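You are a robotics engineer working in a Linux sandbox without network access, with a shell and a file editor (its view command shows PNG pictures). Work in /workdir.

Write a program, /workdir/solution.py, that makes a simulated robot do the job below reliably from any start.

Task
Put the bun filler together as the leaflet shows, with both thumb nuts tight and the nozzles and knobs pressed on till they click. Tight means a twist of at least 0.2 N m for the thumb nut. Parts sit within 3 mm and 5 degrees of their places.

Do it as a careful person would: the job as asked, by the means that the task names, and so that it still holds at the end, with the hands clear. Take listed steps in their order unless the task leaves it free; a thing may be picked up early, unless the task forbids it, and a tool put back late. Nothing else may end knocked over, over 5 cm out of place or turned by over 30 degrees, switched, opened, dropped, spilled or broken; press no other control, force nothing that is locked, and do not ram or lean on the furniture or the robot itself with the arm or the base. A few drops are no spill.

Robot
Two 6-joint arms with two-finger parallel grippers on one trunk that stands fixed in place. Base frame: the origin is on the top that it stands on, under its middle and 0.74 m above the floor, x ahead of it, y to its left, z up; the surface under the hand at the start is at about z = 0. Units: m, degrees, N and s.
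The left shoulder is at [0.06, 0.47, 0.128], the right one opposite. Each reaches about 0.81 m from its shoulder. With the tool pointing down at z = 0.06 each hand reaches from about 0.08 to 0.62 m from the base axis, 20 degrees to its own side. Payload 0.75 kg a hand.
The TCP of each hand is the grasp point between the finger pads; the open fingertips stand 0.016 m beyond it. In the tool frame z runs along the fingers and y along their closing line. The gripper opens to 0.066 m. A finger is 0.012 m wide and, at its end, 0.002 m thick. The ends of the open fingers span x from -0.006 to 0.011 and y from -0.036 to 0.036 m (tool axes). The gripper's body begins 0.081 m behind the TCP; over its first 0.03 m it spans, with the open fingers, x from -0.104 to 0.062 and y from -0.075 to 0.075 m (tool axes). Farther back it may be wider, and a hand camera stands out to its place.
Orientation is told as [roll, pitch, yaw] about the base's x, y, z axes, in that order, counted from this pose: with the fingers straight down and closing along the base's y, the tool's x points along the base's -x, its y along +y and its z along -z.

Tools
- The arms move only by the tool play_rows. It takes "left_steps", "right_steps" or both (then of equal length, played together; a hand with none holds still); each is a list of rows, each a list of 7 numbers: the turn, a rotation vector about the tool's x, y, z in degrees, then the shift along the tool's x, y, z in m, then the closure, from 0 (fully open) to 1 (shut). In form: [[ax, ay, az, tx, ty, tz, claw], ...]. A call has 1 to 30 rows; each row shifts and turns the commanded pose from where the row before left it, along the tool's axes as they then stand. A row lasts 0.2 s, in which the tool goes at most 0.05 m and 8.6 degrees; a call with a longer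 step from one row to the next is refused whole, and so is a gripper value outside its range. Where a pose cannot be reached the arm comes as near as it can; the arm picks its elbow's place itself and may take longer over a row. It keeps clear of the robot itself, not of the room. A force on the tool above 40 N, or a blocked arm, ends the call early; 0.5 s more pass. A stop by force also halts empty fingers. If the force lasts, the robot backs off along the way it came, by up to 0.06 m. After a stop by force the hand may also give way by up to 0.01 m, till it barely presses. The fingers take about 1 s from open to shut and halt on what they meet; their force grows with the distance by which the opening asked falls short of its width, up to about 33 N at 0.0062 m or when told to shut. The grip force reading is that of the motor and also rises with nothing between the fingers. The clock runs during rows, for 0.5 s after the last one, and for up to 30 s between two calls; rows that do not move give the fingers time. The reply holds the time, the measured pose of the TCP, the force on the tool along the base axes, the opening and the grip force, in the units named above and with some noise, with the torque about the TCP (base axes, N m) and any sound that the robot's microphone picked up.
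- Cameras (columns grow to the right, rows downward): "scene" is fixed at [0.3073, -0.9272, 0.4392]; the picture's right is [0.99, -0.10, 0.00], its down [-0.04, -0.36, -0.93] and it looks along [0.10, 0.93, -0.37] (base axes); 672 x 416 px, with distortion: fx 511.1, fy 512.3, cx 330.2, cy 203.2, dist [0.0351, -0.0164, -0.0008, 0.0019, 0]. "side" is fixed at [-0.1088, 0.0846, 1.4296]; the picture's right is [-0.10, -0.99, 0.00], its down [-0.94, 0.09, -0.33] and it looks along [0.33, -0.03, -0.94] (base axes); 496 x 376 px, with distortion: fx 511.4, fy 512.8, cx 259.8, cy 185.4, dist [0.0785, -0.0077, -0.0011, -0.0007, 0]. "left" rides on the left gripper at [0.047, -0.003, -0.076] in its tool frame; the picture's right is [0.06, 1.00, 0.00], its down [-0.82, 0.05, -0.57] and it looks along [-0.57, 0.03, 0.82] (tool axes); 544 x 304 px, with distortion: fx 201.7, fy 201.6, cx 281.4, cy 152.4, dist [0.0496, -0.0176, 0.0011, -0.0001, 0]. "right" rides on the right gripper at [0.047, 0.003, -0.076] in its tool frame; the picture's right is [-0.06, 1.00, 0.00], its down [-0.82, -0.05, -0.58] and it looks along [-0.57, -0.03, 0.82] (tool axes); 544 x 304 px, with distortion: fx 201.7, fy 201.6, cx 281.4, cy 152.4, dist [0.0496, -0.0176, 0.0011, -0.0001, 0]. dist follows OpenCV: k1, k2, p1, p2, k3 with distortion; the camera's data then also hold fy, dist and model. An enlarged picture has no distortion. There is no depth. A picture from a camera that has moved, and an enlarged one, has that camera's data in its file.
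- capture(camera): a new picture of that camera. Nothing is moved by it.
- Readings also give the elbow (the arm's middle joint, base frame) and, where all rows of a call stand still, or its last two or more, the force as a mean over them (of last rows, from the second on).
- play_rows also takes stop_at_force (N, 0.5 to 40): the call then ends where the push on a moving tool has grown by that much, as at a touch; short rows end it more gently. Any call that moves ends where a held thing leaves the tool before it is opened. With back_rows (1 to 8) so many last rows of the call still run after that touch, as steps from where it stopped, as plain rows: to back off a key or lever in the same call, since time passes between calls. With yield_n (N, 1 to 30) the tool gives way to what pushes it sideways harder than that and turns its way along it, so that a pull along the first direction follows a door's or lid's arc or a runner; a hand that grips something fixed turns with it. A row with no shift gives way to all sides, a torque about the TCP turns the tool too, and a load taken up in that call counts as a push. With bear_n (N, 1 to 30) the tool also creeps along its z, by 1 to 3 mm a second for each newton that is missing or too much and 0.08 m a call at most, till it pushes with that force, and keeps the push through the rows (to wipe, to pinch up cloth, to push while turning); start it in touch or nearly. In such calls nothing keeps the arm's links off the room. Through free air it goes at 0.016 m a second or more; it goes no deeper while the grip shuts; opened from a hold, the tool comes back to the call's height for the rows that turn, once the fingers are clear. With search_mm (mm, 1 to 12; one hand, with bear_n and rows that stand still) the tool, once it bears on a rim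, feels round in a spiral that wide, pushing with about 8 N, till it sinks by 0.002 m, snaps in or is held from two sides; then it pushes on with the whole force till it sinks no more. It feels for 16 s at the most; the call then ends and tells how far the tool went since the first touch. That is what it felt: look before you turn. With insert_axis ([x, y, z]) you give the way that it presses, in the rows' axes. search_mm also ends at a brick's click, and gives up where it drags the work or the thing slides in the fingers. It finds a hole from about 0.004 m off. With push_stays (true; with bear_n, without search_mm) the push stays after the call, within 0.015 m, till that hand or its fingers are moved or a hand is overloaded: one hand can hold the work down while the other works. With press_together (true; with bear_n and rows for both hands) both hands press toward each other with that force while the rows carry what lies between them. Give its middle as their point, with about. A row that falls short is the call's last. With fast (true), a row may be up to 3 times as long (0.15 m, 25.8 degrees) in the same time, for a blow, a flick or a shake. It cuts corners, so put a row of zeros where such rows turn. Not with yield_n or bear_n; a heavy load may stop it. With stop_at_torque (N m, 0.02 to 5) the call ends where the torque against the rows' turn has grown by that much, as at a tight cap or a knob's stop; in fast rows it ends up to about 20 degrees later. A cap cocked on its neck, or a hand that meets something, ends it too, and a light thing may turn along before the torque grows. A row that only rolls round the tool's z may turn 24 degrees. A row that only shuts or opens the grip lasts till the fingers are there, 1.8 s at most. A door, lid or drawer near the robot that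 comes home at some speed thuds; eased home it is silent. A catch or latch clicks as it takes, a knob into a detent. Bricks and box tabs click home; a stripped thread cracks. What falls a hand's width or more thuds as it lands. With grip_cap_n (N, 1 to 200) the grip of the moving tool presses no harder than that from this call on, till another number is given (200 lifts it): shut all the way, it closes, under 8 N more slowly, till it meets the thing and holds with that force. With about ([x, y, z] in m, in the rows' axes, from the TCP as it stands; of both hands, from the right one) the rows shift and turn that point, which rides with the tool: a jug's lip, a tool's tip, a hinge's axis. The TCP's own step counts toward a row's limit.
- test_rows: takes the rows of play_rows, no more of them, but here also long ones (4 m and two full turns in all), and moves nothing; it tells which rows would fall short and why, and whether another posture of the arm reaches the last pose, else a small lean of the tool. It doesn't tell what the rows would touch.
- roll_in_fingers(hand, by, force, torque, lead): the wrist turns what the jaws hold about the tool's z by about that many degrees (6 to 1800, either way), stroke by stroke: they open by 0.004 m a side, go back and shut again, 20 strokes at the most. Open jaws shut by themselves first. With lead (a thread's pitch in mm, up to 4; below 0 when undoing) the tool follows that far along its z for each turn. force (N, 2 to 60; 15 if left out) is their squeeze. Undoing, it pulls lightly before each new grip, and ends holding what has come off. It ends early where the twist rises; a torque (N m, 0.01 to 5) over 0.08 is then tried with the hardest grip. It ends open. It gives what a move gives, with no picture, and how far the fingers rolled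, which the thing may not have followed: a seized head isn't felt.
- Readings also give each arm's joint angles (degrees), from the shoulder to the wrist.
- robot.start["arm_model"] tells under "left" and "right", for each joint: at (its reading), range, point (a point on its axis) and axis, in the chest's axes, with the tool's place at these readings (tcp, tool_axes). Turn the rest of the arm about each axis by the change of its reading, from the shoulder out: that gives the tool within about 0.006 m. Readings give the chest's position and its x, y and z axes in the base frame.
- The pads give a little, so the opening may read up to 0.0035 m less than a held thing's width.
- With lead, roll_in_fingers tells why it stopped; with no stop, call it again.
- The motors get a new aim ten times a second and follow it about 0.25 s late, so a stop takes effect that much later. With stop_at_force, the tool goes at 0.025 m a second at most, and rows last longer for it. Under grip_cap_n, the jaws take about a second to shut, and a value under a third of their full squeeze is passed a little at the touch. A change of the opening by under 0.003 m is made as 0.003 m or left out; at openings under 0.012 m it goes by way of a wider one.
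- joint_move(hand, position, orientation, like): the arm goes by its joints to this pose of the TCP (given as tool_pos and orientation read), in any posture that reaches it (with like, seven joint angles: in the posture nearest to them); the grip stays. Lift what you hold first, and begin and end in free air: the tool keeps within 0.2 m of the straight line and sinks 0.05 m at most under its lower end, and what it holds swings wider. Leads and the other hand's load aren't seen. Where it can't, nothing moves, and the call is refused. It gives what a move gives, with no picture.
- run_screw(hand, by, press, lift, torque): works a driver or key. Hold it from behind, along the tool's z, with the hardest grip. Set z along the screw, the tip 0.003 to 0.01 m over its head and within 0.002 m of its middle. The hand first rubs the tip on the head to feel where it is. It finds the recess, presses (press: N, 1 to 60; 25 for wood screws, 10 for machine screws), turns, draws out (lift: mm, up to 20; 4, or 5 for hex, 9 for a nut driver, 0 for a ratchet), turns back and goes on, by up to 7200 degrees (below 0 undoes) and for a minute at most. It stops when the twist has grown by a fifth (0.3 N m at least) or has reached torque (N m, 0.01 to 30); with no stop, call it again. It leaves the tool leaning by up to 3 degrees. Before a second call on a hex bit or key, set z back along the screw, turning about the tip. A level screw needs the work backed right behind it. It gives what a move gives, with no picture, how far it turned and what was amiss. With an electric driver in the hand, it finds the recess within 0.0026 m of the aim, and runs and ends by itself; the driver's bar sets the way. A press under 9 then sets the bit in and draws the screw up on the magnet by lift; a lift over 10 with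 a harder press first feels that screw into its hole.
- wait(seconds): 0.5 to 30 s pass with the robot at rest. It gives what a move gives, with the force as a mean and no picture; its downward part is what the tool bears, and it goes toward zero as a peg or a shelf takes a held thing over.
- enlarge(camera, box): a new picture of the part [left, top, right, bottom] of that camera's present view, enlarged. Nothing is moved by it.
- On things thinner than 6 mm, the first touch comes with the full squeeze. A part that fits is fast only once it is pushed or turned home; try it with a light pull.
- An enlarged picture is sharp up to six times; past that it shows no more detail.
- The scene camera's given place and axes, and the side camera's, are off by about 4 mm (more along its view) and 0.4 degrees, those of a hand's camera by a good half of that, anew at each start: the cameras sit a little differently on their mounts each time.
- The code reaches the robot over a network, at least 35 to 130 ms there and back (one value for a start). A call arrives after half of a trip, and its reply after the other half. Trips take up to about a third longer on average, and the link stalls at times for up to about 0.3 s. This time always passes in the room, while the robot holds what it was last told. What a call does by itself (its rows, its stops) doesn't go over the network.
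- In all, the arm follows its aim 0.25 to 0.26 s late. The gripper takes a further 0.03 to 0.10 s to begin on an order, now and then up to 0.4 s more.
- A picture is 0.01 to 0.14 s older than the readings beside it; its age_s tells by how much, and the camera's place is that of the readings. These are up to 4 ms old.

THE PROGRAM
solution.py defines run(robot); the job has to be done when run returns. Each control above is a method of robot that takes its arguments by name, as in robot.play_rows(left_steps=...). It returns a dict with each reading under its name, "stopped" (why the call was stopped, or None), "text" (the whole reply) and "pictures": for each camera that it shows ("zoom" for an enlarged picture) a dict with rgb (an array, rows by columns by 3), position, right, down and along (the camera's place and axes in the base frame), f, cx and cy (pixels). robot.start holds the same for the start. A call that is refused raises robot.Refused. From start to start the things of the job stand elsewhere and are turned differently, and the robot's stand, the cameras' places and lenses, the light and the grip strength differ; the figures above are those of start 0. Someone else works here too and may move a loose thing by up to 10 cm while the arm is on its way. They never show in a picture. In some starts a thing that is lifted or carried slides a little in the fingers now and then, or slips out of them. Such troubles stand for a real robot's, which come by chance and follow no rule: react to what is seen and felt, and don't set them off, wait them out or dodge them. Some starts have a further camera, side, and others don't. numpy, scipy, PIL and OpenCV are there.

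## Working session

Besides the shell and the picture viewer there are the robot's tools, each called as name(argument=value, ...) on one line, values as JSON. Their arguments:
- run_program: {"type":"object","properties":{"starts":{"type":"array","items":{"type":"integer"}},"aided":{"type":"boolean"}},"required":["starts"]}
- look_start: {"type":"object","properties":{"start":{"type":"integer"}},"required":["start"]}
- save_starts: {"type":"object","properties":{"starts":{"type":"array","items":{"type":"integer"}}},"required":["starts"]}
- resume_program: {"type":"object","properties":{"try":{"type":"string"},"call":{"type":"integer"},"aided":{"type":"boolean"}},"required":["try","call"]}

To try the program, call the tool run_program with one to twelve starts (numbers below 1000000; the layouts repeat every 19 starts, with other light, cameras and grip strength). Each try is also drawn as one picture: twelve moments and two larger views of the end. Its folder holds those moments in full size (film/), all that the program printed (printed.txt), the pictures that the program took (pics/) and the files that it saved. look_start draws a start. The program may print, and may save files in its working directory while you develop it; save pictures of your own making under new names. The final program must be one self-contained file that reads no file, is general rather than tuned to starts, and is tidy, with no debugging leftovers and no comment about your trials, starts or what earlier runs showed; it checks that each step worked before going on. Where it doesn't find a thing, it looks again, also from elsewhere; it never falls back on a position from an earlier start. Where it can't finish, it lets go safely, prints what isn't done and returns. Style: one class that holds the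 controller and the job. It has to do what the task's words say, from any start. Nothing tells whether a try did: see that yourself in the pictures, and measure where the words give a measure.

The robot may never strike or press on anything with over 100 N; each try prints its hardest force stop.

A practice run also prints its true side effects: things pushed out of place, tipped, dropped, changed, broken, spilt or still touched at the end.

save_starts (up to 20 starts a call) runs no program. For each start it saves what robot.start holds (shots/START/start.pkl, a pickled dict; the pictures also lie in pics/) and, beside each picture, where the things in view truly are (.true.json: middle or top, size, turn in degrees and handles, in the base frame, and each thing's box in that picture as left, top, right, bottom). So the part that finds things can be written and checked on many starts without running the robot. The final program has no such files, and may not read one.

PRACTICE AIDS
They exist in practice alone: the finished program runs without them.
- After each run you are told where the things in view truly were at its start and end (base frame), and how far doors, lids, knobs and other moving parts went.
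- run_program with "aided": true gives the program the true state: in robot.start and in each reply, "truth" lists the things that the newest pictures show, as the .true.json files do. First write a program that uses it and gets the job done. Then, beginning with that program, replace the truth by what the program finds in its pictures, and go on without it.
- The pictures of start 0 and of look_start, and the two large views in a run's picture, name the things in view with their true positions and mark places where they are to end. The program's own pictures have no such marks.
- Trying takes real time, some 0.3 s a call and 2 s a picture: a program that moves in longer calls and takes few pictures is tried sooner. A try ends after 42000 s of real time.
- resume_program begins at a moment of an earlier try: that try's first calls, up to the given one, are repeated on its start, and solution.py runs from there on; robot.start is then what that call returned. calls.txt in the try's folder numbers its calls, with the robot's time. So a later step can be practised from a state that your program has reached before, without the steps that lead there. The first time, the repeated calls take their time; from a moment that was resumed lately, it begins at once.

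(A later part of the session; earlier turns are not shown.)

```bash
cd /workdir && cat src/c_vision.py
```

```text
# ---------------------------------------------------------------- seeing
#
# A view is a camera's pose, its tiles (enlarged pictures) and the bodies, as (shapes, pose),
# that may stand in its way.

HUES = {"red": (1, 0.25), "yellow": (44, 0.25), "green": (145, 0.1), "blue": (220, 0.25)}


def tile_of(picture, white):
    rgb = cv2.GaussianBlur((picture["rgb"] / white).astype(np.float32), (0, 0), 0.7)
    gain = 1 / (32 * (cv2.blur(rgb.mean(2), (25, 25))[..., None] + 30))
    gx, gy = (cv2.Scharr(rgb, cv2.CV_32F, *order) * gain for order in ((1, 0), (0, 1)))
    return Record(rgb=rgb, gx=gx, gy=gy, f=float(picture["f"]), size=np.array(rgb.shape[1::-1]),
                  centre=np.array([picture["cx"], picture["cy"]]) - 0.5,
                  noise=1.5 * float(np.median(np.abs(gx[::3, ::3]))), maps={})


def white_of(picture):
    """The colour cast of a camera that sees mostly grey things."""
    rgb = picture["rgb"].reshape(-1, 3)[::7] + 1.0
    rgb = rgb[rgb.sum(1) > np.median(rgb.sum(1))]
    return np.median(rgb / rgb.mean(1, keepdims=True), 0)


def camera_pose(picture):
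    u, _, v = np.linalg.svd(np.c_[picture["right"], picture["down"], picture["along"]])
    return pose(u @ v, picture["position"])


def pixels(tile, points):
    """Where points, given in the camera's frame, fall in the tile, and whether they do."""
    uv = points[..., :2] / np.maximum(points[..., 2:], 1e-3) * tile.f + tile.centre
    return uv, ((uv > 2) & (uv < tile.size - 3)).all(-1) & (points[..., Z] > 0.02)


def in_sight(eye, points, bodies):
    free = np.ones(len(points), bool)
    for shapes, T in bodies:
        back = inverse(T)
        local_eye, local = moved(back, eye[None])[0], moved(back, points)
        for shape in shapes:
            free[free] = ~shape.hides(local_eye, local[free])
    return free


def outline(view, shapes, T, bodies=()):
    """Points, tangents and weights, in the body's frame, of the edges that the view shows."""
    eye = (inverse(T) @ view.pose)[:3, 3]
    points, tangents, normals, weights = map(np.concatenate, zip(*(shape.edges(eye) for shape in shapes)))
    keep = weights > 0
    lifted = points[keep] + 0.15 * MM * normals[keep] + 0.3 * MM * unit(eye - points[keep])
    keep[keep] = in_sight(view.pose[:3, 3], moved(T, lifted), [*view.bodies, (shapes, T), *bodies])
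    return points[keep], tangents[keep], weights[keep]


def edge_map(tile, slack):
    """For eight directions, how well an edge of that direction shows within slack pixels."""
    if slack not in tile.maps:
        xx, yy, xy = (cv2.GaussianBlur(a.sum(2), (0, 0), 0.8)
                      for a in (tile.gx * tile.gx, tile.gy * tile.gy, tile.gx * tile.gy))
        c, s = xx - yy, 2 * xy
        power = np.hypot(c, s) + 1e-12
        strength = power / (power + 6 * np.median(power[::3, ::3]))
        disc = cv2.getStructuringElement(cv2.MORPH_ELLIPSE, (2 * slack + 1,) * 2)
        layers = []
        for angle in np.arange(8, dtype=np.float32) * np.float32(np.pi / 4):
            agreeing = strength * np.maximum((c * np.cos(angle) + s * np.sin(angle)) / power, 0) ** 2
            layers.append(cv2.GaussianBlur(cv2.dilate(agreeing, disc), (0, 0), 0.5 + slack / 2))
        tile.maps[slack] = np.array(layers) - 0.6 * np.roll(layers, 4, 0)
    return tile.maps[slack]


def match(view, tile, slack, poses, edges, most=120):
    """How well an outline agrees with the picture at each of many poses."""
    points, tangents, weights = (a[::len(a) // most + 1].astype(np.float32) for a in edges)
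    relative = (inverse(view.pose) @ poses).astype(np.float32)
    points, tangents = moved(relative, points), tangents @ np.swapaxes(relative[:, :3, :3], 1, 2)
    uv, inside = pixels(tile, points)
    along = tangents[..., :2] * points[..., 2:] - points[..., :2] * tangents[..., 2:]
    layer = np.round(np.arctan2(along[..., X], -along[..., Y]) * 8 / np.pi).astype(int) % 8
    uv = np.where(inside[..., None], uv + 0.5, 0).astype(int)
    scores = np.where(inside, edge_map(tile, slack)[layer, uv[..., Y], uv[..., X]], 0.1)
    return scores @ weights / (weights.sum() + 1e-9)


def probe(view, tile, T, edges, reach):
    """The picture's edges that cross each outline point's normal within reach pixels."""
    points, tangents, weights = edges
    relative = inverse(view.pose) @ T
    seen = moved(relative, points)
    uv, keep = pixels(tile, seen)
    along = pixels(tile, moved(relative, points + 1e-4 * tangents))[0] - uv
    keep &= length(along) * seen[:, Z] > 0.2e-4 * tile.f
    if not keep.any():
        return None
    uv, along = uv[keep], unit(along[keep])
    across = np.c_[-along[:, Y], along[:, X]]
    steps = np.arange(-reach - 1, reach + 2)
    rakes = [((uv + side * along)[:, None] + steps[:, None] * across[:, None]).astype(np.float32)
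             for side in (-1.3, 0, 1.3)]
    gx, gy = (sum(cv2.remap(g, rake, None, cv2.INTER_LINEAR) for rake in rakes) / 5.2 for g in (tile.gx, tile.gy))
    slope, skew = (length(gx * d[:, X, None, None] + gy * d[:, Y, None, None]) for d in (across, along))
    left, middle, right = slope[:, :-2], slope[:, 1:-1], slope[:, 2:]
    power = np.maximum(middle - 1.3 * skew[:, 1:-1] - 0.8 * tile.noise, 0) ** 2
    trust = ((middle > left) & (middle >= right)) * power / (power + (2 * tile.noise + 0.002) ** 2)
    trust *= 0.7 + 0.3 * middle / (middle.max(1, keepdims=True) + 1e-9)
    offset = steps[1:-1] + (0.5 * (right - left) / np.maximum(2 * middle - left - right, 1e-9)).clip(-1, 1)
    best = np.argsort(-trust, 1)[:, :4]
    return Record(view=view, tile=tile, points=points[keep], weights=weights[keep], across=across,
                  found=(uv * across).sum(1)[:, None] + np.take_along_axis(offset, best, 1),
                  trust=np.take_along_axis(trust, best, 1))


def fit(view, shapes, guess, spread, bodies=(), start=None, reaches=(8, 4, 3)):
    """Fits a body, expected at guess with covariance spread, to the view's edges.

    Returns its pose, the information that the picture gave, the share of its outline that was
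    found (quality) and how much outline there was to look for (extent).
    """
    T, prior = guess if start is None else start, np.linalg.inv(spread)
    for reach in reaches:
        edges = outline(view, shapes, T, bodies)
        probes = [p for tile in view.tiles for p in [probe(view, tile, T, edges, reach)] if p]
        if not probes:
            return Record(pose=guess, information=np.zeros((6, 6)), quality=0, extent=0, probes=[])
        for blur in np.geomspace(reach / 2, max(reach / 5, 0.7), 6):
            relative = inverse(view.pose) @ T
            information, pull = np.zeros((6, 6)), np.zeros(6)
            for p in probes:
                seen = moved(relative, p.points)
                miss = p.found - (pixels(p.tile, seen)[0] * p.across).sum(1)[:, None]
                share = p.trust * np.exp(-0.5 * (miss / blur) ** 2)
                p.hit, total = share.max(1), share.sum(1)
                weight = p.weights * total / (total + 0.25) / (2 * blur) ** 2
                depth = np.maximum(seen[:, 2:], 0.02)
                rate = np.c_[p.across, -(p.across * seen[:, :2] / depth).sum(1)] * p.tile.f / depth
                rate = rate @ relative[:3, :3]
                rate = np.c_[rate, np.cross(p.points, rate)]
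                information += rate.T @ (rate * weight[:, None])
                pull += rate.T @ (weight * (share * miss).sum(1) / (total + 1e-12))
            T = T @ twist(np.linalg.solve(information + prior, pull - prior @ untwist(inverse(guess) @ T)))
    extent = sum(p.weights.sum() for p in probes)
    return Record(pose=T, information=information, extent=extent, probes=probes,
                  quality=sum(p.weights @ p.hit for p in probes) / (extent + 4))


def seek(view, shapes, guess, spread, bodies=(), slacks=(5, 2)):
    """Like fit, for a body that may be many pixels from where it is expected."""
    random, root = np.random.default_rng(0), np.linalg.cholesky(spread)
    tile, starts = view.tiles[0], [guess]
    for number, slack in enumerate(slacks):
        kept = []
        for start in starts:
            edges = outline(view, shapes, start, bodies)
            trials = start @ twist(random.normal(size=(1500 // len(starts), 6)) @ root.T * 0.3 ** number)
            kept += list(trials[np.argsort(-match(view, tile, slack, trials, edges))[:4 // len(starts)]])
        starts = kept
    fits = [fit(view, shapes, guess, spread, bodies, start) for start in [guess] + starts]
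    return max(fits, key=lambda found: found.quality)


def sweep(view, shapes, stances, spots, slack):
    """For each stance, the score and the pose of its best match on one of the spots."""
    found = []
    for stance in stances:
        edges = outline(Record(pose=view.pose, bodies=[]), shapes, pose(place=spots.mean(0)) @ stance)
        trials = pose(place=spots) @ stance
        scores = match(view, view.tiles[0], slack, trials, edges, 70)
        found.append((scores.max(), trials[scores.argmax()]))
    return sorted(found, key=lambda option: -option[0])


def tint(tile, colour):
    """Where the tile shows that colour."""
    if colour not in tile.maps:
        hue, saturation, value = cv2.split(cv2.cvtColor(tile.rgb, cv2.COLOR_RGB2HSV))
        if colour in HUES:
            wanted, least = HUES[colour]
            shown = (np.abs((hue - wanted + 180) % 360 - 180) < 21) & (saturation > least) & (value > 12)
        elif colour == "black":
            shown = (saturation < 0.4) & (value < 0.8 * np.percentile(value, 70))
        else:
            shown = saturation < 0.2
        tile.maps[colour] = shown.astype(np.float32)
    return tile.maps[colour]


def sample(view, tile, image, points):
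    """The image's values where it shows the points, and whether it does."""
    uv, inside = pixels(tile, moved(inverse(view.pose), points))
    uv = np.where(inside[:, None], uv + 0.5, 0).astype(int)
    return image[uv[:, Y], uv[:, X]] * inside, inside


def colour_share(view, kind, T, bodies=()):
    """How much of what can be seen of a part at T has its colour."""
    eye, points = view.pose[:3, 3], moved(T, kind.skin)
    points = points[in_sight(eye, points + 0.5 * MM * unit(eye - points), [*view.bodies, (kind.shapes, T), *bodies])]
    shown, inside = sample(view, view.tiles[-1], tint(view.tiles[-1], kind.colour), points)
    return shown.sum() / max(inside.sum(), 1)


def middle_of(kind, T):
    return (T @ lift(kind.height / 2))[:3, 3]


def on_filler(kind, T):
    return moved(T, kind.skin)[:, Z].min() > 0.02


def guesses(view, kind, spots, bodies):
    """Poses, with their scores, at which a wide view may show a part of that kind resting on a spot."""
    tile, found = view.tiles[0], []
    busy = cv2.blur((length(np.dstack([tile.gx, tile.gy])) > 6 * tile.noise + 0.02).astype(np.float32), (15, 15))
    promise = np.minimum(busy / 0.1, cv2.blur(tint(tile, kind.colour), (7, 7)) / 0.4)
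    for number, stance in enumerate(kind.stances):
        middles = spots + middle_of(kind, stance)
        likely = sample(view, tile, promise, middles)[0] >= 1
        likely[likely] = in_sight(view.pose[:3, 3], middles[likely], bodies)
        turns = np.arange(0, 180, 6) if not kind.turned else np.arange(0, 360, 15) if stance[Z, Z] ** 2 < 0.9 else [0]
        patches = np.floor(spots[likely, :2] / 0.05) @ (1, 1000)
        for patch in np.unique(patches):
            score, T = sweep(view, kind.shapes, spin(Z, np.array(turns) * DEG) @ stance,
                             spots[likely][patches == patch], 1)[0]
            found.append(Record(kind=kind, pose=T, score=score, stance=number, middle=middle_of(kind, T)))
    return found


def variants(guess):
    """The poses that a guess stands for: a wide view does not tell which way a small fallen part points."""
    fallen = guess.kind.height < 0.03 and abs(guess.pose[Z, Z]) < 0.9
    turns = spin(Z, np.arange(0, 360, 24 if fallen else 360) * DEG)
    return pose(place=guess.middle) @ turns @ pose(place=-guess.middle) @ guess.pose


def table_doubt(kind, T, millimetres):
    """Covariance of a part that rests about so many mm from T; on the filler it may lean."""
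    round_from_above = kind.turned and abs(T[Z, Z]) > 0.9
    level, lean = inverse(T) @ pose(place=middle_of(kind, T)), 3 if on_filler(kind, T) else 0.5
    return doubt((millimetres, millimetres, 1.5), (lean, lean, 0.05 if round_from_above else millimetres), level)


def at_rest(kind, T):
    """The resting pose nearest to T that has the part's grip in the same place."""
    stance = kind.stances[np.abs(kind.stances[:, Z, Z] - T[Z, Z]).argmin()]
    if not kind.turned:
        stance = spin(Z, heading(T)) @ stance
    elif abs(stance[Z, Z]) < 0.9:
        stance = spin(Z, np.arctan2(T[Y, Z], T[X, Z])) @ stance
    return pose(stance[:3, :3], (T @ lift(kind.grip))[:3, 3]) @ lift(-kind.grip)
```

```bash
cd /workdir && cat src/d_motion.py src/e_looking.py
```

```text
# ---------------------------------------------------------------- the controller and the job

class BunFillerAssembler:

    def __init__(self, robot):
        self.robot = robot
        self.reply = robot.start
        self.arms = {}
        for hand in HANDS:
            self.arms[hand] = Record(command=self.likely_command(hand), claw=0.0,
                                     mount=inverse(self.read_pose(hand)) @ camera_pose(robot.start["pictures"][hand]),
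                                     offset=np.zeros(6), direction=np.zeros(6), droop=np.zeros(6),
                                     drift=np.zeros(2), held=None, hold=None, move=None)
        self.base = self.leaflet = self.area = self.last_seen = self.hand = None
        self.things, self.mishaps = [], []
        self.oriented, self.clicked, self.jolted, self.seat_empty = False, False, False, True
        self.random = np.random.default_rng(0)

    # ------------------------------------------------------------ readings

    def read_pose(self, hand):
        axes = Rotation.from_euler("xyz", self.reply[hand + "_orientation"], degrees=True).as_matrix()
        return pose(axes, self.reply[hand + "_tool_pos"]) @ DOWN

    def likely_command(self, hand):
        """The commanded pose that leaves the hanging arm where it is."""
        q = joints_for(hand, self.read_pose(hand))
        return tool_at(hand, q - 0.7 * joint_lag(hand, q, 0))

    def joints(self, hand):
        return joints_for(hand, self.read_pose(hand)) + self.arms[hand].offset

    def tool(self, hand):
        return tool_at(hand, self.joints(hand))

    def opening(self, hand):
        return self.reply[hand + "_gripper_width"]

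    def wrist_torque(self, hand):
        return self.tool(hand)[:3, Z] @ self.reply[hand + "_torque"]

    def held_pose(self, hand):
        return self.tool(hand) @ self.arms[hand].hold

    def tip(self, hand):
        """The point of the tool that leads: the foot of what it holds, else the grip."""
        arm = self.arms[hand]
        return (arm.hold if arm.held else GRIP)[:3, 3]

    def miss(self, hand, target):
        """How far the tip is from where that tool pose has it."""
        return (self.tool(hand) - target)[:3] @ np.r_[self.tip(hand), 1]

    # ------------------------------------------------------------ moving

    def play(self, hand, commands, rest=1):
        """Sends the tool through these commanded poses.  True if it went all the way."""
        arm, rows = self.arms[hand], []
        for target in commands:
            step = untwist(inverse(arm.command) @ target)
            most = (23 if length(step[:5]) < 1e-6 else 8.4) * DEG
            for pieces in range(int(max(length(step[:3]) / 0.048, length(step[3:]) / most)) + 1, 0, -1):
                step = untwist(inverse(arm.command) @ target) / pieces
                turn, way = (step[3:] / DEG).round(2), step[:3].round(4)
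                rows.append([*turn, *way, arm.claw])
                arm.command = arm.command @ twist(np.r_[way, turn * DEG])
        rows = np.array(rows + [[0] * 6 + [arm.claw]] * rest, float).tolist()
        for first in range(0, len(rows), 30):
            self.reply = self.robot.play_rows(**{hand + "_steps": rows[first:first + 30]})
            for sound in re.findall("snap|click|pop", str(self.reply.get("heard"))):
                self.clicked, self.jolted = sound != "pop", self.jolted or sound == "pop"
            if self.reply["stopped"] or "out of reach" in self.reply["text"]:
                arm.command = self.read_pose(hand) if self.reply["stopped"] else self.likely_command(hand)
                arm.direction, arm.drift = np.zeros(6), np.zeros(2)
                self.jolted |= "force on the tool" in (self.reply["stopped"] or "")
                if arm.held:
                    self.check_hold(hand)
                return False
        return True

    def follow(self, hand, postures, push=0, rest=1):
        """Goes through true joint angles, leading each joint by what friction holds back.

        With a push (N), the joints are also led by what they give when the tool bears down so hard,
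        and the tool is led outward, as it would else slide toward the shoulder when the part yields.
        """
        arm, before, commands = self.arms[hand], self.joints(hand), []
        for q, force in zip(postures, np.broadcast_to(push, len(postures))):
            arm.direction = np.clip(arm.direction + (q - before) / (0.1 * DEG), -1, 1)
            give = joint_give(hand, q, self.tip(hand))
            if force:
                arm.direction = np.where(np.abs(give) > 0.03 * DEG, np.sign(give), arm.direction)
            command = q - arm.offset - arm.droop - joint_lag(hand, q, arm.direction) + force * give
            command = tool_at(hand, np.clip(command, JOINT_LOW - 3 * DEG, JOINT_HIGH + 3 * DEG))
            outward = 0.2 * MM * force * unit((command[:3, 3] - SHOULDER[hand])[:2])
            commands.append(shift(*outward - arm.drift, 0) @ command)
            before = q
        return self.play(hand, commands, rest)

    def drive(self, hand, path, speed=1.0, free=True):
        """Follows a path of joint angles smoothly; in free air it learns from where it ends."""
        arm = self.arms[hand]
        path = np.vstack([self.joints(hand), path])
        tools = tool_at(hand, path)
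        steps = untwist(inverse(tools[:-1]) @ tools[1:])
        cost = np.maximum(length(steps[:, :3]) / 0.04, length(steps[:, 3:]) / (7.5 * DEG)) / speed
        clock = np.r_[0, np.cumsum(cost + 1e-9)]
        count = int(clock[-1] + 1.2 * min(np.sqrt(clock[-1]), 2) + 0.8) or 1
        pace = np.minimum(np.minimum(np.arange(count) + 1, (count - np.arange(count)) * 0.6), 2)
        times = np.cumsum(pace) / pace.sum() * clock[-1]
        arm.drift = arm.drift * np.exp(-length(steps[:, :3]).sum() / 0.3)
        arrived = self.follow(hand, np.transpose([np.interp(times, clock, joint) for joint in path.T]))
        if free and self.reply["stopped"]:
            self.back_off(hand, tools[0])
            raise RuntimeError(f"the {hand} arm has met something on its way")
        if free and arrived:
            self.learn(hand, tools[-1])
        return arrived

    def back_off(self, hand, origin):
        """Moves a stopped tool a little, to where it has most room, and rather toward where it came from."""
        tools = spin(Z, np.arange(8) * np.pi / 4) @ shift(0.015, 0, 0)
        tools = pose(place=tools[:, :3, 3]) @ self.tool(hand)
        q = joints_for(hand, tools)
        merit = self.clearance(hand, q, self.carried_points(hand)) - 0.2 * length((tools - origin)[:, :3, 3])
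        self.glide(hand, tools[np.argmax(merit - (joint_room(q) < 0))], 0.2, free=False)

    def learn(self, hand, target):
        """Corrects the arm's aim by how it has missed that pose."""
        arm, miss = self.arms[hand], self.miss(hand, target).clip(-6 * MM, 6 * MM)
        lever = max(length((target[:3, 3] - SHOULDER[hand])[:2]), 0.35)
        turn = untwist(self.tool(hand) @ inverse(target))[3:].clip(-2 * DEG, 2 * DEG) * (0.15, 0.15, 0.4)
        arm.drift = np.clip(arm.drift + 0.6 * miss[:2], -10 * MM, 10 * MM)
        arm.droop[1] = np.clip(arm.droop[1] - 0.6 * miss[Z] / lever, -1.2 * DEG, 1.2 * DEG)
        arm.command = pose(Rotation.from_rotvec(turn).as_matrix() @ arm.command[:3, :3], arm.command[:3, 3])

    @staticmethod
    def line(hand, start, end):
        """Joint angles along the straight way between two tool poses."""
        step = untwist(inverse(start) @ end)
        count = int(max(length(step[:3]) / 0.008, length(step[3:]) / (4 * DEG))) + 1
        return joints_for(hand, start @ twist(np.outer(np.arange(1, count + 1) / count, step)))

    def glide(self, hand, target, speed=0.4, free=True):
        self.drive(hand, self.line(hand, self.tool(hand), target), speed, free)

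    def settle(self, hand, target, within, tries=5):
        """Glides to a pose and trims it until the tip is within so many mm, across and up."""
        for attempt in range(tries):
            self.glide(hand, target)
            miss = self.miss(hand, target) / MM
            if length(miss[:2]) < within[0] and abs(miss[Z]) < within[1]:
                return True
            if attempt and length(miss) > 10:
                raise RuntimeError(f"the {hand} hand does not get to its place")
        return False

    def roll(self, hand, angle):
        """Turns the last joint alone, so that the others, held by friction, keep their place."""
        if not self.play(hand, [self.arms[hand].command @ spin(Z, angle)], 0):
            raise RuntimeError(f"the {hand} hand cannot turn freely")

    def set_opening(self, hand, opening, rest=1):
        self.arms[hand].claw = float(np.clip(1 - opening / FULL_OPENING, 0, 1))
        return self.play(hand, [], rest)

    # ------------------------------------------------------------ keeping clear

    def pose_of(self, thing):
        return self.base @ thing.pose if thing.state == "seated" else thing.pose

    def bodies(self, without=()):
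        """Everything known to stand on the table, as (shapes, pose)."""
        found = [(thing.kind.shapes, self.pose_of(thing)) for thing in self.things
                 if thing.state != "held" and not any(thing is other for other in without)]
        found += [(STANDS, np.eye(4))]
        found += [(BASE, self.base)] if self.base is not None else []
        return found + ([(LEAFLET_ROOM, self.leaflet)] if self.leaflet is not None else [])

    def gaps(self, cloud, without=(), far=0.04):
        """How far each point is from all that stands on the table, up to far."""
        gap = np.full(cloud.shape[:-1], far)
        flat = cloud.reshape(-1, 3)
        low, high = flat.min(0, initial=np.inf) - far, flat.max(0, initial=-np.inf) + far
        for shapes, T in self.bodies(without):
            for shape in shapes:
                corners = moved(T, shape.box)
                if (corners.min(0) < high).all() and (corners.max(0) > low).all():
                    near = ((cloud > corners.min(0) - far) & (cloud < corners.max(0) + far)).all(-1)
                    gap[near] = np.minimum(gap[near], shape.distance(moved(inverse(T), cloud[near])))
        return gap

    def outside(self, points):
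        """How far points lie outside the area where the job's things were found; other things may stand there."""
        if self.area is None:
            return np.zeros(points.shape[:-1])
        return (points[..., :2] @ self.area.equations[:, :2].T + self.area.equations[:, 2]).max(-1)

    def clearance(self, hand, q, points, without=()):
        """For each posture, the least gap between the room and the forearm or the tool's points.

        Points far behind the grip get a wider berth, as the tool's lean is only roughly known.
        """
        elbow, wrist, tool = arm_frames(hand, q)
        share = np.linspace(0, 0.6, 5)[:, None]
        forearm = wrist[:, None, :3, 3] * (1 - share) + elbow[:, None, :3, 3] * share
        cloud, berth = moved(tool, points), np.clip(-0.045 * points[:, Z], 0, 4 * MM)
        return np.min([(self.gaps(cloud, without, 0.044) - berth).min(1), cloud[:, points[:, Z] < -0.04, Z].min(1),
                       np.maximum(ELBOW_ROOM - self.outside(cloud), cloud[..., Z] - CLUTTER_HEIGHT).min(1),
                       self.gaps(forearm, without, 0.08).min(1) - 0.04], 0)

    def misgiving(self, hand, q):
        """For each posture, a cost for being like one in which the present task has gone wrong."""
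        return sum((5 * np.exp(-(joint_travel(q - other) / 0.07) ** 2) for side, other in self.mishaps if side == hand),
                   np.zeros(q.shape[:-1]))

    def carried_points(self, hand):
        arm = self.arms[hand]
        points = hand_points(self.opening(hand))
        return np.vstack([points, moved(arm.hold, arm.held.kind.skin[::3])]) if arm.held else points

    def raised(self, hand, T, height):
        """Postures that take the tool straight up to height, drawn in where the arm is too short."""
        up = shift(0, 0, np.linspace(0, max(height - T[Z, 3], 0), 8)[1:]) @ T
        wrist = up[:, :3, 3] - up[:, :3, Z] * HAND_LENGTH - SHOULDER[hand]
        reach = max(length(T[:3, 3] - T[:3, Z] * HAND_LENGTH - SHOULDER[hand]), 0.58)
        excess = length(wrist[:, :2]) - np.sqrt(np.maximum(reach ** 2 - wrist[:, Z] ** 2, 0))
        up[:, :2, 3] -= unit(wrist[:, :2]) * np.maximum(excess, 0)[:, None]
        return np.clip(joints_for(hand, up), JOINT_LOW - 4 * DEG, JOINT_HIGH + 4 * DEG)

    def above(self, hand, T, height):
        return tool_at(hand, self.raised(hand, T, T[Z, 3] + height)[-1])

    def travel(self, hand, goal):
        """Takes the tool to a pose, with the other arm out of the way."""
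        self.hand, other = hand, HANDS[hand == "left"]
        if length(self.tool(other)[:2, 3] - self.home(other)[:2, 3]) > 0.05:
            self.move_clear(other, self.home(other))
        self.move_clear(hand, goal)

    def move_clear(self, hand, goal):
        for _ in range(3):
            if self.drive(hand, self.clear_way(hand, goal), 0.8 if self.arms[hand].held else 1.0):
                return
        self.mishaps.append((hand, joints_for(hand, goal)))
        raise RuntimeError(f"the {hand} arm falls short of its goal")

    def clear_way(self, hand, goal):
        """Postures along the shortest of several ways to a pose that is clear."""
        start, points = self.tool(hand), self.carried_points(hand)
        first, last = self.joints(hand), joints_for(hand, goal)
        ways = [[first, last]]
        for via in ([], [joints_for(hand, self.home(hand))]):
            for height in (0.14, 0.2, 0.26, 0.32)[2 * len(via):]:
                ways.append([first, *self.raised(hand, start, height), *via,
                             *self.raised(hand, goal, height)[::-1], last])
        best = None
        for way in map(np.array, ways):
            run = np.r_[0, np.cumsum(joint_travel(np.diff(way, axis=0)) + 1e-9)]
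            at = np.linspace(0, run[-1], int(run[-1] / 0.012) + 2)
            path = np.transpose([np.interp(at, run, joint) for joint in way.T])
            gap = self.clearance(hand, path, points)
            low = moved(tool_at(hand, path), points)[..., Z].min(1)
            short = 0
            for have, want in ((gap, 0.025), (low, 0.04)):
                need = np.minimum(0.6 * have[0] + 0.12 * at, 0.6 * have[-1] + 0.12 * at[::-1]).clip(max=want)
                short = max(short, (need - have)[1:].max())
            if best is None or short < best[0] - MM:
                best = short, path
            if short <= 0:
                break
        return best[1][1:]

    @staticmethod
    def home(hand):
        side = np.sign(SHOULDER[hand][Y])
        return shift(0.29, 0.38 * side, 0.27) @ spin(Z, -20 * DEG * side) @ DOWN

    # ------------------------------------------------------------ looking

    def enlarge(self, camera, box):
        return self.robot.enlarge(camera=camera, box=[int(round(edge)) for edge in box])["pictures"]["zoom"]

    def look(self, camera, focus=None, wide=True):
        """A view with a tile of the whole picture and one that just holds the focus points."""
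        lens = self.robot.start["pictures"][camera]
        size = np.array(lens["rgb"].shape[1::-1])
        boxes = [(0, 0, *size)] if wide else []
        if focus is not None:
            seen = moved(inverse(self.camera(camera)), focus)
            uv = seen[:, :2] / np.maximum(seen[:, 2:], 0.02) * lens["f"] + (lens["cx"], lens["cy"])
            half = np.clip((uv.max(0) - uv.min(0)) / 2 + 14, (60, 40), size / 2)
            middle = np.clip((uv.max(0) + uv.min(0)) / 2, half, size - half)
            boxes.append((*(middle - half), *(middle + half)))
        tiles = [tile_of(self.enlarge(camera, box), white_of(lens)) for box in boxes]
        fingers = [([FINGER], self.tool(hand) @ T) for hand in HANDS for T in finger_poses(self.opening(hand))]
        return Record(camera=camera, pose=self.camera(camera), tiles=tiles, bodies=fingers)

    def camera(self, camera):
        if camera in HANDS:
            return self.tool(camera) @ self.arms[camera].mount
        return camera_pose(self.robot.start["pictures"][camera])

    def viewpoints(self, hand, point, distance, tilts=(-20, 0, 15, 30), margin=0.035):
        """Clear postures from which the hand's camera sees the point, just past the fingertips."""
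        tilt, turn = (a.ravel() * DEG for a in np.meshgrid(tilts, np.arange(0, 360, 15)))
        sight = self.arms[hand].mount[:3, 3] + distance * np.array([-0.27, 0, 0.96])
        q = joints_for(hand, shift(*point) @ spin(Z, turn) @ spin(Y, -tilt) @ DOWN @ shift(*-sight))
        q = q[(joint_room(q) > 4 * DEG) & (stretch(q) < 2) & (self.misgiving(hand, q) < 3)]
        q = q[self.clearance(hand, q, hand_points(FULL_OPENING)) > margin]
        return q[tool_at(hand, q)[:, Z, 3] > 0.125]

    # ------------------------------------------------------------ calibrating

    def measure_mount(self, hand):
        """Places the hand's camera by where it sees the open fingertips."""
        arm, tool = self.arms[hand], self.tool(hand)
        view = self.look(hand, moved(tool, OPEN_FINGERTIPS[0].edges(None)[0]))
        view.bodies = []
        found = seek(view, OPEN_FINGERTIPS, tool, doubt(4, 0.2))
        if found.quality > 0.7:
            arm.mount = inverse(found.pose) @ view.pose
        return found.quality > 0.7

    def find_standing(self, views, shapes, stance, corners, turns):
        """The place on the table that most of the views agree on for a big body, or None."""
        votes = []
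        for view in views:
            fits = []
            for _, T in sweep(view, shapes, spin(Z, turns) @ stance, grid(*corners, 0.01), 4)[:4]:
                eye = doubt(5, 3 if view.camera in HANDS else 0.4, inverse(T) @ view.pose)
                fits.append(seek(view, shapes, T, eye + doubt((8, 8, 0.1), (0.05, 0.05, 3), inverse(stance))))
            found = max(fits, key=lambda f: f.quality * np.sqrt(f.extent))
            votes.append((found.quality * np.sqrt(found.extent), found.pose @ inverse(stance), found.quality))

        def support(T):
            gaps = [untwist(inverse(T) @ other) for _, other, _ in votes]
            return sum(vote[0] for vote, gap in zip(votes, gaps) if length(gap[:2]) < 0.05 and abs(gap[5]) < 0.2)

        _, T, quality = max(votes, key=lambda vote: support(vote[1]))
        return on_table(T) if quality > 0.25 else None

    def measure_leaflet(self, view):
        """Corrects the leaflet's place by a calibrated view, if that shows enough of it."""
        spread = doubt((10, 20, 0.5), (0.2, 0.2, 1.5), inverse(LEAFLET_LEAN))
        found = seek(view, LEAFLET_BOARD, self.leaflet @ LEAFLET_LEAN, spread, [(BASE, self.base)])
        if found.quality > 0.7 and found.extent > 25:
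            self.leaflet = on_table(found.pose @ inverse(LEAFLET_LEAN))

    def calibrate(self):
        """Finds each arm's joint offsets and camera mount, and the base, from views of the base."""
        spread = np.r_[np.tile(np.r_[np.array([1, 0.7, 0.7, 2.5, 2, 2.5]) * DEG, [0.5 * MM] * 3, [0.3 * DEG] * 3], 2),
                       12 * MM, 12 * MM, 3 * DEG]
        state, covariance, sightings = np.zeros(27), np.diag(spread ** 2), []
        base, mounts = self.base, {hand: self.arms[hand].mount for hand in HANDS}

        def unpack(x, hand):
            own = x[..., 12 * HANDS.index(hand):][..., :12]
            return (own[..., :6], GRIP @ twist(own[..., 6:]) @ inverse(GRIP) @ mounts[hand],
                    base @ shift(x[..., 24], x[..., 25], 0) @ spin(Z, x[..., 26]))

        def misfit(hand, q, seen):
            offset, mount, where = unpack(np.vstack([state, state + 1e-6 * np.eye(27)]), hand)
            miss = untwist(inverse(tool_at(hand, q + offset) @ mount @ seen) @ where)
            return miss[0], (miss[1:] - miss[0]).T / 1e-6

        for hand in HANDS:
            visited = []
            for number in range(12):
                q = self.calibration_posture(hand, number, visited)
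                if q is None:
                    continue
                visited.append(q)
                self.travel(hand, tool_at(hand, q))
                view = self.look(hand, moved(self.base, BASE_FEATURES))
                q = joints_for(hand, self.read_pose(hand))
                rates = misfit(hand, q, inverse(view.pose) @ self.base)[1]
                expected = rates @ covariance @ rates.T + doubt(2, 0.5)
                found = seek(view, BASE, self.base, expected, [b for b in self.bodies() if b[0] is not BASE])
                if found.quality < 0.25 or found.extent < 300:
                    continue
                seen = inverse(view.pose) @ found.pose
                noise = 2 * np.linalg.inv(found.information + np.eye(6)) + doubt(0.4, 0.1, inverse(seen))
                sightings.append((hand, q, seen, np.linalg.inv(noise)))
                for _ in range(5):
                    information, pull = np.diag(spread ** -2), -state / spread ** 2
                    for *sighting, weight in sightings:
                        miss, rates = misfit(*sighting)
                        weight = weight / (1 + (miss @ weight @ miss / 15 if len(sightings) > 2 else 0))
                        information, pull = information + rates.T @ weight @ rates, pull - rates.T @ weight @ miss
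                    covariance = np.linalg.inv(information)
                    state = state + covariance @ pull
                for name, arm in self.arms.items():
                    arm.offset, arm.mount, self.base = unpack(state, name)
                if sum(sighting[0] == hand for sighting in sightings) >= 9:
                    break
            if sum(sighting[0] == hand for sighting in sightings) < 4:
                raise RuntimeError(f"the {hand} camera sees too little of the filler's base")

    def calibration_posture(self, hand, number, visited):
        """A posture that sees the base and is as unlike those visited as can be."""
        aims = moved(self.base, np.array([(0.06, 0, 0.04), (0, 0, 0.05)]))
        distances = ((0.32, 0.28), (0.26, 0.3), (0.17, 0.21, 0.25))[min(number // 2, 2)]
        q = np.vstack([self.viewpoints(hand, aim, distance) for aim in aims for distance in distances])
        if not len(q):
            return None
        weight = np.array([3, 2, 1.5, 1.5, 1.5, 0.6])
        travel = length((q - self.joints(hand)) * weight)
        novelty = np.min([length((q - other) * weight) for other in visited], 0) if visited else 0
        return q[np.argmax(novelty - 0.3 * travel)]

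    def get_bearings(self):
        """Finds the base and the leaflet, from other places too if need be, and calibrates the arms."""
        for hand, arm in self.arms.items():
            arm.offset = np.zeros(6)
            self.set_opening(hand, FULL_OPENING)
            self.measure_mount(hand)
        views = [self.look(hand) for hand in HANDS]
        for hand in HANDS:
            self.move_clear(hand, self.home(hand))
        middle = np.array([(x, y, z) for x in (0.2, 0.75) for y in (-0.35, 0.4) for z in (0, 0.2)])
        views += [self.look(camera, middle, wide=False) for camera in ("scene", "side")
                  if camera in self.robot.start["pictures"]]
        for hand in HANDS * 2:
            base = self.find_standing(views, BASE, np.eye(4), BASE_PLACES, np.arange(0, 360, 6) * DEG)
            leaflet = self.find_standing(views, LEAFLET_BOARD, LEAFLET_LEAN, LEAFLET_PLACES,
                                         np.arange(-30, 31, 3) * DEG)
            if base is not None and leaflet is not None:
                self.base, self.leaflet = base, leaflet
                self.calibrate()
                self.oriented = True
                return
            place = self.random.uniform((0.22, 0.05, 0.27), (0.3, 0.2, 0.31)) * (1, np.sign(SHOULDER[hand][Y]), 1)
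            self.travel(hand, shift(*place) @ spin(Y, -10 * DEG) @ DOWN)
            views.append(self.look(hand))
        raise RuntimeError("the filler's base or the leaflet is not to be seen")
```

```bash
cd /workdir && cat src/f_searching.py src/g_planning.py
```

```text
    # ------------------------------------------------------------ searching

    def lacks(self, kind):
        """Whether fewer parts of that kind are accounted for than the leaflet needs."""
        return sum(thing.kind is kind for thing in self.things) < sum(step.kind is kind for step in STEPS)

    def missing(self):
        return [kind for kind in KINDS.values() if self.lacks(kind)]

    def lose(self, thing, where, reason):
        self.things = [other for other in self.things if other is not thing]
        self.last_seen = where[:2, 3]
        raise RuntimeError(f"the {thing.kind.name} {reason}")

    def resting_spots(self, step):
        """Points on the table and on the filler's deck."""
        spots = grid(*TABLE, step)
        on_deck = BASE[0].distance(moved(inverse(self.base), spots + (0, 0, 0.02))) < 0
        spots[on_deck, Z] = DECK * MM
        return spots

    def overlooked(self, hand, q, points):
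        """How well, from 0 to 1, the hand's camera sees each point from this posture."""
        tool = tool_at(hand, q)
        camera = tool @ self.arms[hand].mount
        seen, rays = moved(inverse(camera), points), camera[:3, 3] - points
        good = np.clip((0.6 - length(rays)) / 0.22, 0, 1) * np.clip((unit(rays)[:, Z] - 0.5) / 0.25, 0, 1)
        good *= (np.abs(seen[:, :2]) < seen[:, 2:] * (1.15, 0.62)).all(1)
        fingers = [([FINGER], tool @ T) for T in finger_poses(FULL_OPENING)]
        good[good > 0] *= in_sight(camera[:3, 3], points[good > 0], fingers + self.bodies(self.things))
        return cv2.blur(good[None], (3, 1))[0] * good

    def search(self, looks=18):
        """Looks over the table, first where a part was last seen, until no part is missing.

        The first search gives the area, and hardly expects a part to have fallen over; later ones do.
        """
        cells = self.resting_spots(0.025) + (0, 0, 0.01)
        cells = cells[self.gaps(cells, self.things) > 5 * MM]
        middle, spread = (np.mean(TABLE, 0), 0.5) if self.last_seen is None else (self.last_seen, 0.11)
        wish = 0.01 + np.exp(-(length(cells[:, :2] - middle) / spread) ** 2)
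        aims = grid((0.1, -0.39), (0.65, 0.45), 0.13) + (*self.random.uniform(-0.02, 0.02, 2), 0)
        options = [(hand, q) for hand in HANDS for aim in aims
                   for q in self.viewpoints(hand, aim, 0.3, (-15, 5, 25))[::3]]
        sights = np.array([self.overlooked(hand, q, cells) for hand, q in options])
        for _ in range(looks):
            if not self.missing():
                break
            best = np.argmax(sights @ wish / [8 + np.abs(q - self.joints(hand)).max() for hand, q in options])
            hand, q = options[best]
            wish, sights[best] = wish * (1 - 0.85 * sights[best]), 0
            self.travel(hand, tool_at(hand, q))
            self.set_opening(hand, FULL_OPENING)
            view = self.look(hand)
            self.measure_leaflet(view)
            self.spot(view)
        self.last_seen = None
        corners = [moved(T, shape.box) for shapes, T in self.bodies() if shapes is not STANDS for shape in shapes]
        self.area = ConvexHull(np.vstack(corners)[:, :2] if self.area is None
                               else np.vstack([np.vstack(corners)[:, :2], self.area.points[self.area.vertices]]))

    def spot(self, view):
        """Takes a closer look at everything in a wide view that may be a missing part."""
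        spots = self.resting_spots(0.004)
        rays = view.pose[:3, 3] - spots
        spots = spots[(length(rays) < 0.58) & (unit(rays)[:, Z] > 0.5)]
        colours = {kind.colour for kind in self.missing()}
        options = [guess for kind in KINDS.values() if kind.colour in colours
                   for guess in guesses(view, kind, spots, view.bodies + self.bodies())
                   if guess.score > 0.3 and colour_share(view, kind, guess.pose) > 0.4]
        unlikely = 0.15 if self.area is None else 0.04
        options.sort(key=lambda guess: unlikely * (guess.stance > 0) - guess.score)
        for guess in options[:]:
            if not self.missing() or guess.score < 0.42 + unlikely * (guess.stance > 0):
                break
            if any(guess is other for other in options) and self.may_stand(view, guess.kind, guess.pose):
                rivals = [other for other in options if length(other.middle - guess.middle) < 0.025]
                options = [other for other in options if length(other.middle - guess.middle) >= 0.025]
                self.identify(view.camera, {(other.kind.name, other.stance): other for other in rivals[::-1]}.values())

    def may_stand(self, view, kind, T):
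        """Whether a part at T would be clear of all that is known, and mostly in sight."""
        points = moved(T, kind.skin[::len(kind.skin) // 60 + 1])
        return (np.percentile(self.gaps(points), 15) > -3 * MM and self.gaps(middle_of(kind, T)[None])[0] > 3 * MM
                and in_sight(view.pose[:3, 3], points, view.bodies + self.bodies()).mean() > 0.65)

    def identify(self, camera, rivals):
        """Notes the part that an enlarged picture shows best, if it shows any of the rivals well."""
        rivals = sorted(rivals, key=lambda guess: -guess.score)[:6]
        view = self.look(camera, np.vstack([moved(guess.pose, guess.kind.frame) for guess in rivals]), False)
        fits = [(guess, self.examine(view, guess.kind, T, 4, self.bodies()))
                for guess in rivals for T in variants(guess)]
        fallen = 0.87 if self.area is None else 0.98
        guess, found = max(fits, key=lambda o: o[1].quality * o[1].extent ** 0.15 * (fallen if o[0].stance else 1))
        unlikely = guess.stance > 0 or on_filler(guess.kind, found.pose)
        needed = 0.51 if unlikely else 0.41 if guess.kind.colour == "grey" else 0.46
        if found.quality > needed and self.lacks(guess.kind) and self.may_stand(view, guess.kind, found.pose):
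            self.things.append(Record(kind=guess.kind, pose=at_rest(guess.kind, found.pose), state="loose"))

    @staticmethod
    def examine(view, kind, T, millimetres, bodies):
        """Fits a resting part; the quality counts its colour as well as its outline."""
        found = seek(view, kind.shapes, T, table_doubt(kind, T, millimetres), bodies)
        found.quality *= min(colour_share(view, kind, found.pose, bodies) / 0.65, 1)
        return found

    # ------------------------------------------------------------ choosing grasps
    #
    # A site is a pose of the part, with the heights that it is lifted through there.  A hold is a
    # hand and the angle between that hand and the part's axis; it stays the same during a move.

    @staticmethod
    def site(kind, place, heights=(0, 0.025), care=1.0, askew=False, landing=False):
        turns = spin(Z, np.arange(0, 360, 15 if kind.turned else 180) * DEG)
        skews = np.arange(len(SKEWS) if askew else 1)
        holds = kind.landings if landing and place[Z, Z] > 0.99 else kind.holds
        foot = moved(place, kind.skin)[:, Z].min()
        rise = max(foot + FINGER_ROOM - (place @ lift(kind.grip))[Z, 3], 0) * (place[Z, Z] < 0.9)
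        tools = (lift(rise) @ place @ turns @ kind.skews[skews, None]).reshape(-1, 1, 4, 4) @ holds
        tilt, slant = np.arctan2(-tools[..., Z, X], -tools[..., Z, Z]) / DEG, np.abs(tools[..., Z, Y])
        usable = (tilt == tilt.clip(*TILTS)) & (slant < (0.3 if askew else 0.1))
        awkward = np.maximum(2 * np.abs(SKEWS[skews]).repeat(len(turns))[:, None], 15 * slant * askew)
        unsteady = landing and not np.isclose(place[Z, Z], (1, kind.stances[0, Z, Z])).any()
        leaning = length((holds - kind.holds)[:, :3, Z]) > 0.01
        awkward = (awkward + 6 * leaning + 4 * unsteady + 3 * kind.snags)[usable]
        ways = lift(np.array(heights))
        costs = np.full((2, *usable.shape), np.inf)
        for cost, hand in zip(costs, HANDS):
            q = joints_for(hand, ways[:, None] @ tools[usable])
            strain = care * (stretch(q).max(0) + (np.where(tilt[usable] < 0, 1.5, 1) * (tilt[usable] - 3) / 22) ** 2)
            strain += np.maximum(8 - joint_room(q).min(0) / DEG, 0) ** 2 / 25 + (np.abs(q[..., 5]).max(0) / 2.4) ** 4
            strain += crowding(hand, tools[usable])
            cost[usable] = np.where(joint_room(q).min(0) > 1 * DEG, 1 + strain + awkward, np.inf)
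        return Record(place=place, tools=tools, ways=ways, costs=costs, checked={}, table=foot if foot < 0.01 else 0)

    def best_grasp(self, thing, site, hold):
        """The cost and the tool pose of the best way to have that hold at that site."""
        side, lean = divmod(hold, len(HOLD_ANGLES))
        costs, hand = site.costs[side, :, lean], HANDS[side]
        points = hand_points(min(thing.kind.width + 0.012, FULL_OPENING))
        best = np.inf, None
        for turn in np.argsort(costs):
            if costs[turn] >= best[0]:
                break
            tools = site.ways @ site.tools[turn, lean]
            q = np.vstack([joints_for(hand, tools), self.raised(hand, tools[-2], tools[-1, Z, 3] + 0.07)[1::2]])
            gap = self.clearance(hand, q, points, [thing]).min()
            if gap > -3 * MM and moved(tools[0], points)[:, Z].min() > site.table + 0.8 * MM:
                cost = costs[turn] + (max(0.014 - gap, 0) / 0.007) ** 2 + (max(0.004 - gap, 0) / 0.0012) ** 2
                cost += self.misgiving(hand, q).max()
                best = min(best, (cost, site.tools[turn, lean]), key=lambda option: option[0])
        return best

    def easiest_move(self, thing, site, leans=None):
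        """The best way to get the fingers round a part at a site, with any of these leans."""
        count, least = len(HOLD_ANGLES), site.costs.min(1).ravel()
        best = Record(cost=np.inf)
        for hold in np.argsort(least):
            if least[hold] < best.cost and (leans is None or hold % count in leans):
                cost, take = self.best_grasp(thing, site, hold)
                if cost < best.cost:
                    best = Record(thing=thing, cost=cost, hand=HANDS[hold // count], hold=hold, take=take)
        return best

    def rolling_grasp(self, nut, seat):
        """The hand and the tool pose in which a mere roll of the wrist turns a nut best, and its swing each way."""
        tilts = grid((-18, -18), (19, 19), 3) * DEG
        tools = seat @ lift(nut.kind.grip) @ twist(np.c_[0 * tilts, tilts]) @ DOWN @ lift(-GRIP[Z, 3])
        options = []
        for hand in HANDS:
            q, above = joints_for(hand, lift(np.array([[0], [0.04]])) @ tools) * (1, 1, 1, 1, 1, 0)
            strain = 2 * stretch(q) + (length(tilts) / (11 * DEG)) ** 2
            options += [(strain[i], hand, q[i]) for i in np.flatnonzero(joint_room([q, above]).min(0) > 1 * DEG)]
        rolls, points, best = np.arange(-160, 161, 4) * DEG, hand_points(NUT_OPENING), (np.inf, None, None, None)
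        for strain, hand, q in sorted(options, key=lambda option: option[0]):
            if strain + 1 > best[0]:
                break
            postures = q + np.outer(rolls, np.eye(6)[5])
            level, gap = np.abs(tool_at(hand, postures)[:, Z, Y]) < np.sin(8 * DEG), np.zeros(len(rolls))
            gap[level] = self.clearance(hand, postures[level], points, [nut])
            room = distance_transform_edt(np.r_[False, gap > 2 * MM, False])[1:-1].clip(max=16) - 1
            middle = np.argmax(room - 0.1 * np.abs(rolls))
            swing = 4 * DEG * room[middle]
            if room[middle] > 1:
                narrow = max(1 - gap[np.abs(rolls - rolls[middle]) <= swing].min() / 0.007, 0)
                cost = strain + 15 / room[middle] + narrow + self.misgiving(hand, postures[middle])
                best = min(best, (cost, hand, tool_at(hand, postures[middle]), swing), key=lambda option: option[0])
        if best[1] is None:
            raise RuntimeError("there is no room to turn the thumb nut")
        return best[1:]

    def free_places(self, thing, stance, count=14):
        """Poses, well spread over the table, where the thing could be put down with room around it."""
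        kind = thing.kind
        turns = np.arange(0, 360 if kind.turned else 180, 30) if stance[Z, Z] ** 2 < 0.9 or not kind.turned else [0]
        spots = grid((0.13, -0.4), (0.5, 0.41), 0.025)
        spots = spots[self.outside(spots) < -0.01]
        places = pose(place=spots)[:, None] @ spin(Z, np.array(turns) * DEG) @ stance
        outline = kind.skin[::len(kind.skin) // 40]
        room = self.gaps(moved(places, outline), [thing], 0.06).min(-1)
        merit = np.minimum(room.max(1), 0.05) - 0.1 * length(spots - (0.26, 0, 0))
        found = []
        for _ in range(count):
            best = merit.argmax()
            found += list(places[best, room[best] > max(0.016, min(room[best].max() - 0.01, 0.035))])
            merit[length(spots - spots[best]) < 0.07] = -np.inf
        return found

    def seat_site(self, step):
        heights = np.linspace(0, step.over + 0.022, 4)
        return self.site(step.kind, self.base @ step.seat, heights, 2 if step.finish == "click" else 1.5)

    def resting_site(self, thing, askew=False):
        return self.site(thing.kind, thing.pose, (0, 0.025, 0.05), askew=askew)

    def plan(self, thing, step):
        """The first move on the cheapest way to the seat, straight or by way of the table."""
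        kind = thing.kind
        sites = [self.resting_site(thing), self.seat_site(step)]
        best = self.cheapest_way(thing, sites)
        if best is None or best.cost > 6.5:
            sites[0] = self.resting_site(thing, askew=True)
            nearness = kind.stances[:, Z, Z] - thing.pose[Z, Z]
            sites += [self.site(kind, place, landing=True) for stance in kind.stances[nearness > -0.1]
                      for place in self.free_places(thing, stance)]
            best = self.cheapest_way(thing, sites)
        return best

    def cheapest_way(self, thing, sites):
        count = len(sites)
        costs = np.array([site.costs.min(1).ravel() for site in sites])
        while True:
            for number, site in enumerate(sites):
                for hold, (cost, _) in site.checked.items():
                    costs[number, hold] = cost
            graph = np.zeros((count + costs.shape[1],) * 2)
            graph[:count, count:] = np.where(np.isfinite(costs), costs, 0)
            total, after = dijkstra(graph, directed=False, indices=1, return_predecessors=True)
            if not np.isfinite(total[0]):
                return None
            way = [0]
            while way[-1] != 1:
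                way.append(after[way[-1]])
            links = [(sites[min(pair)], max(pair) - count) for pair in zip(way, way[1:])]
            if all(hold in site.checked for site, hold in links):
                (source, hold), (target, _) = links[:2]
                return Record(thing=thing, cost=total[0], hand=HANDS[hold // len(HOLD_ANGLES)], hold=hold,
                              take=source.checked[hold][1], put=target.checked[hold][1], direct=target is sites[1])
            for site, hold in links:
                if hold not in site.checked:
                    site.checked[hold] = self.best_grasp(thing, site, hold)
```

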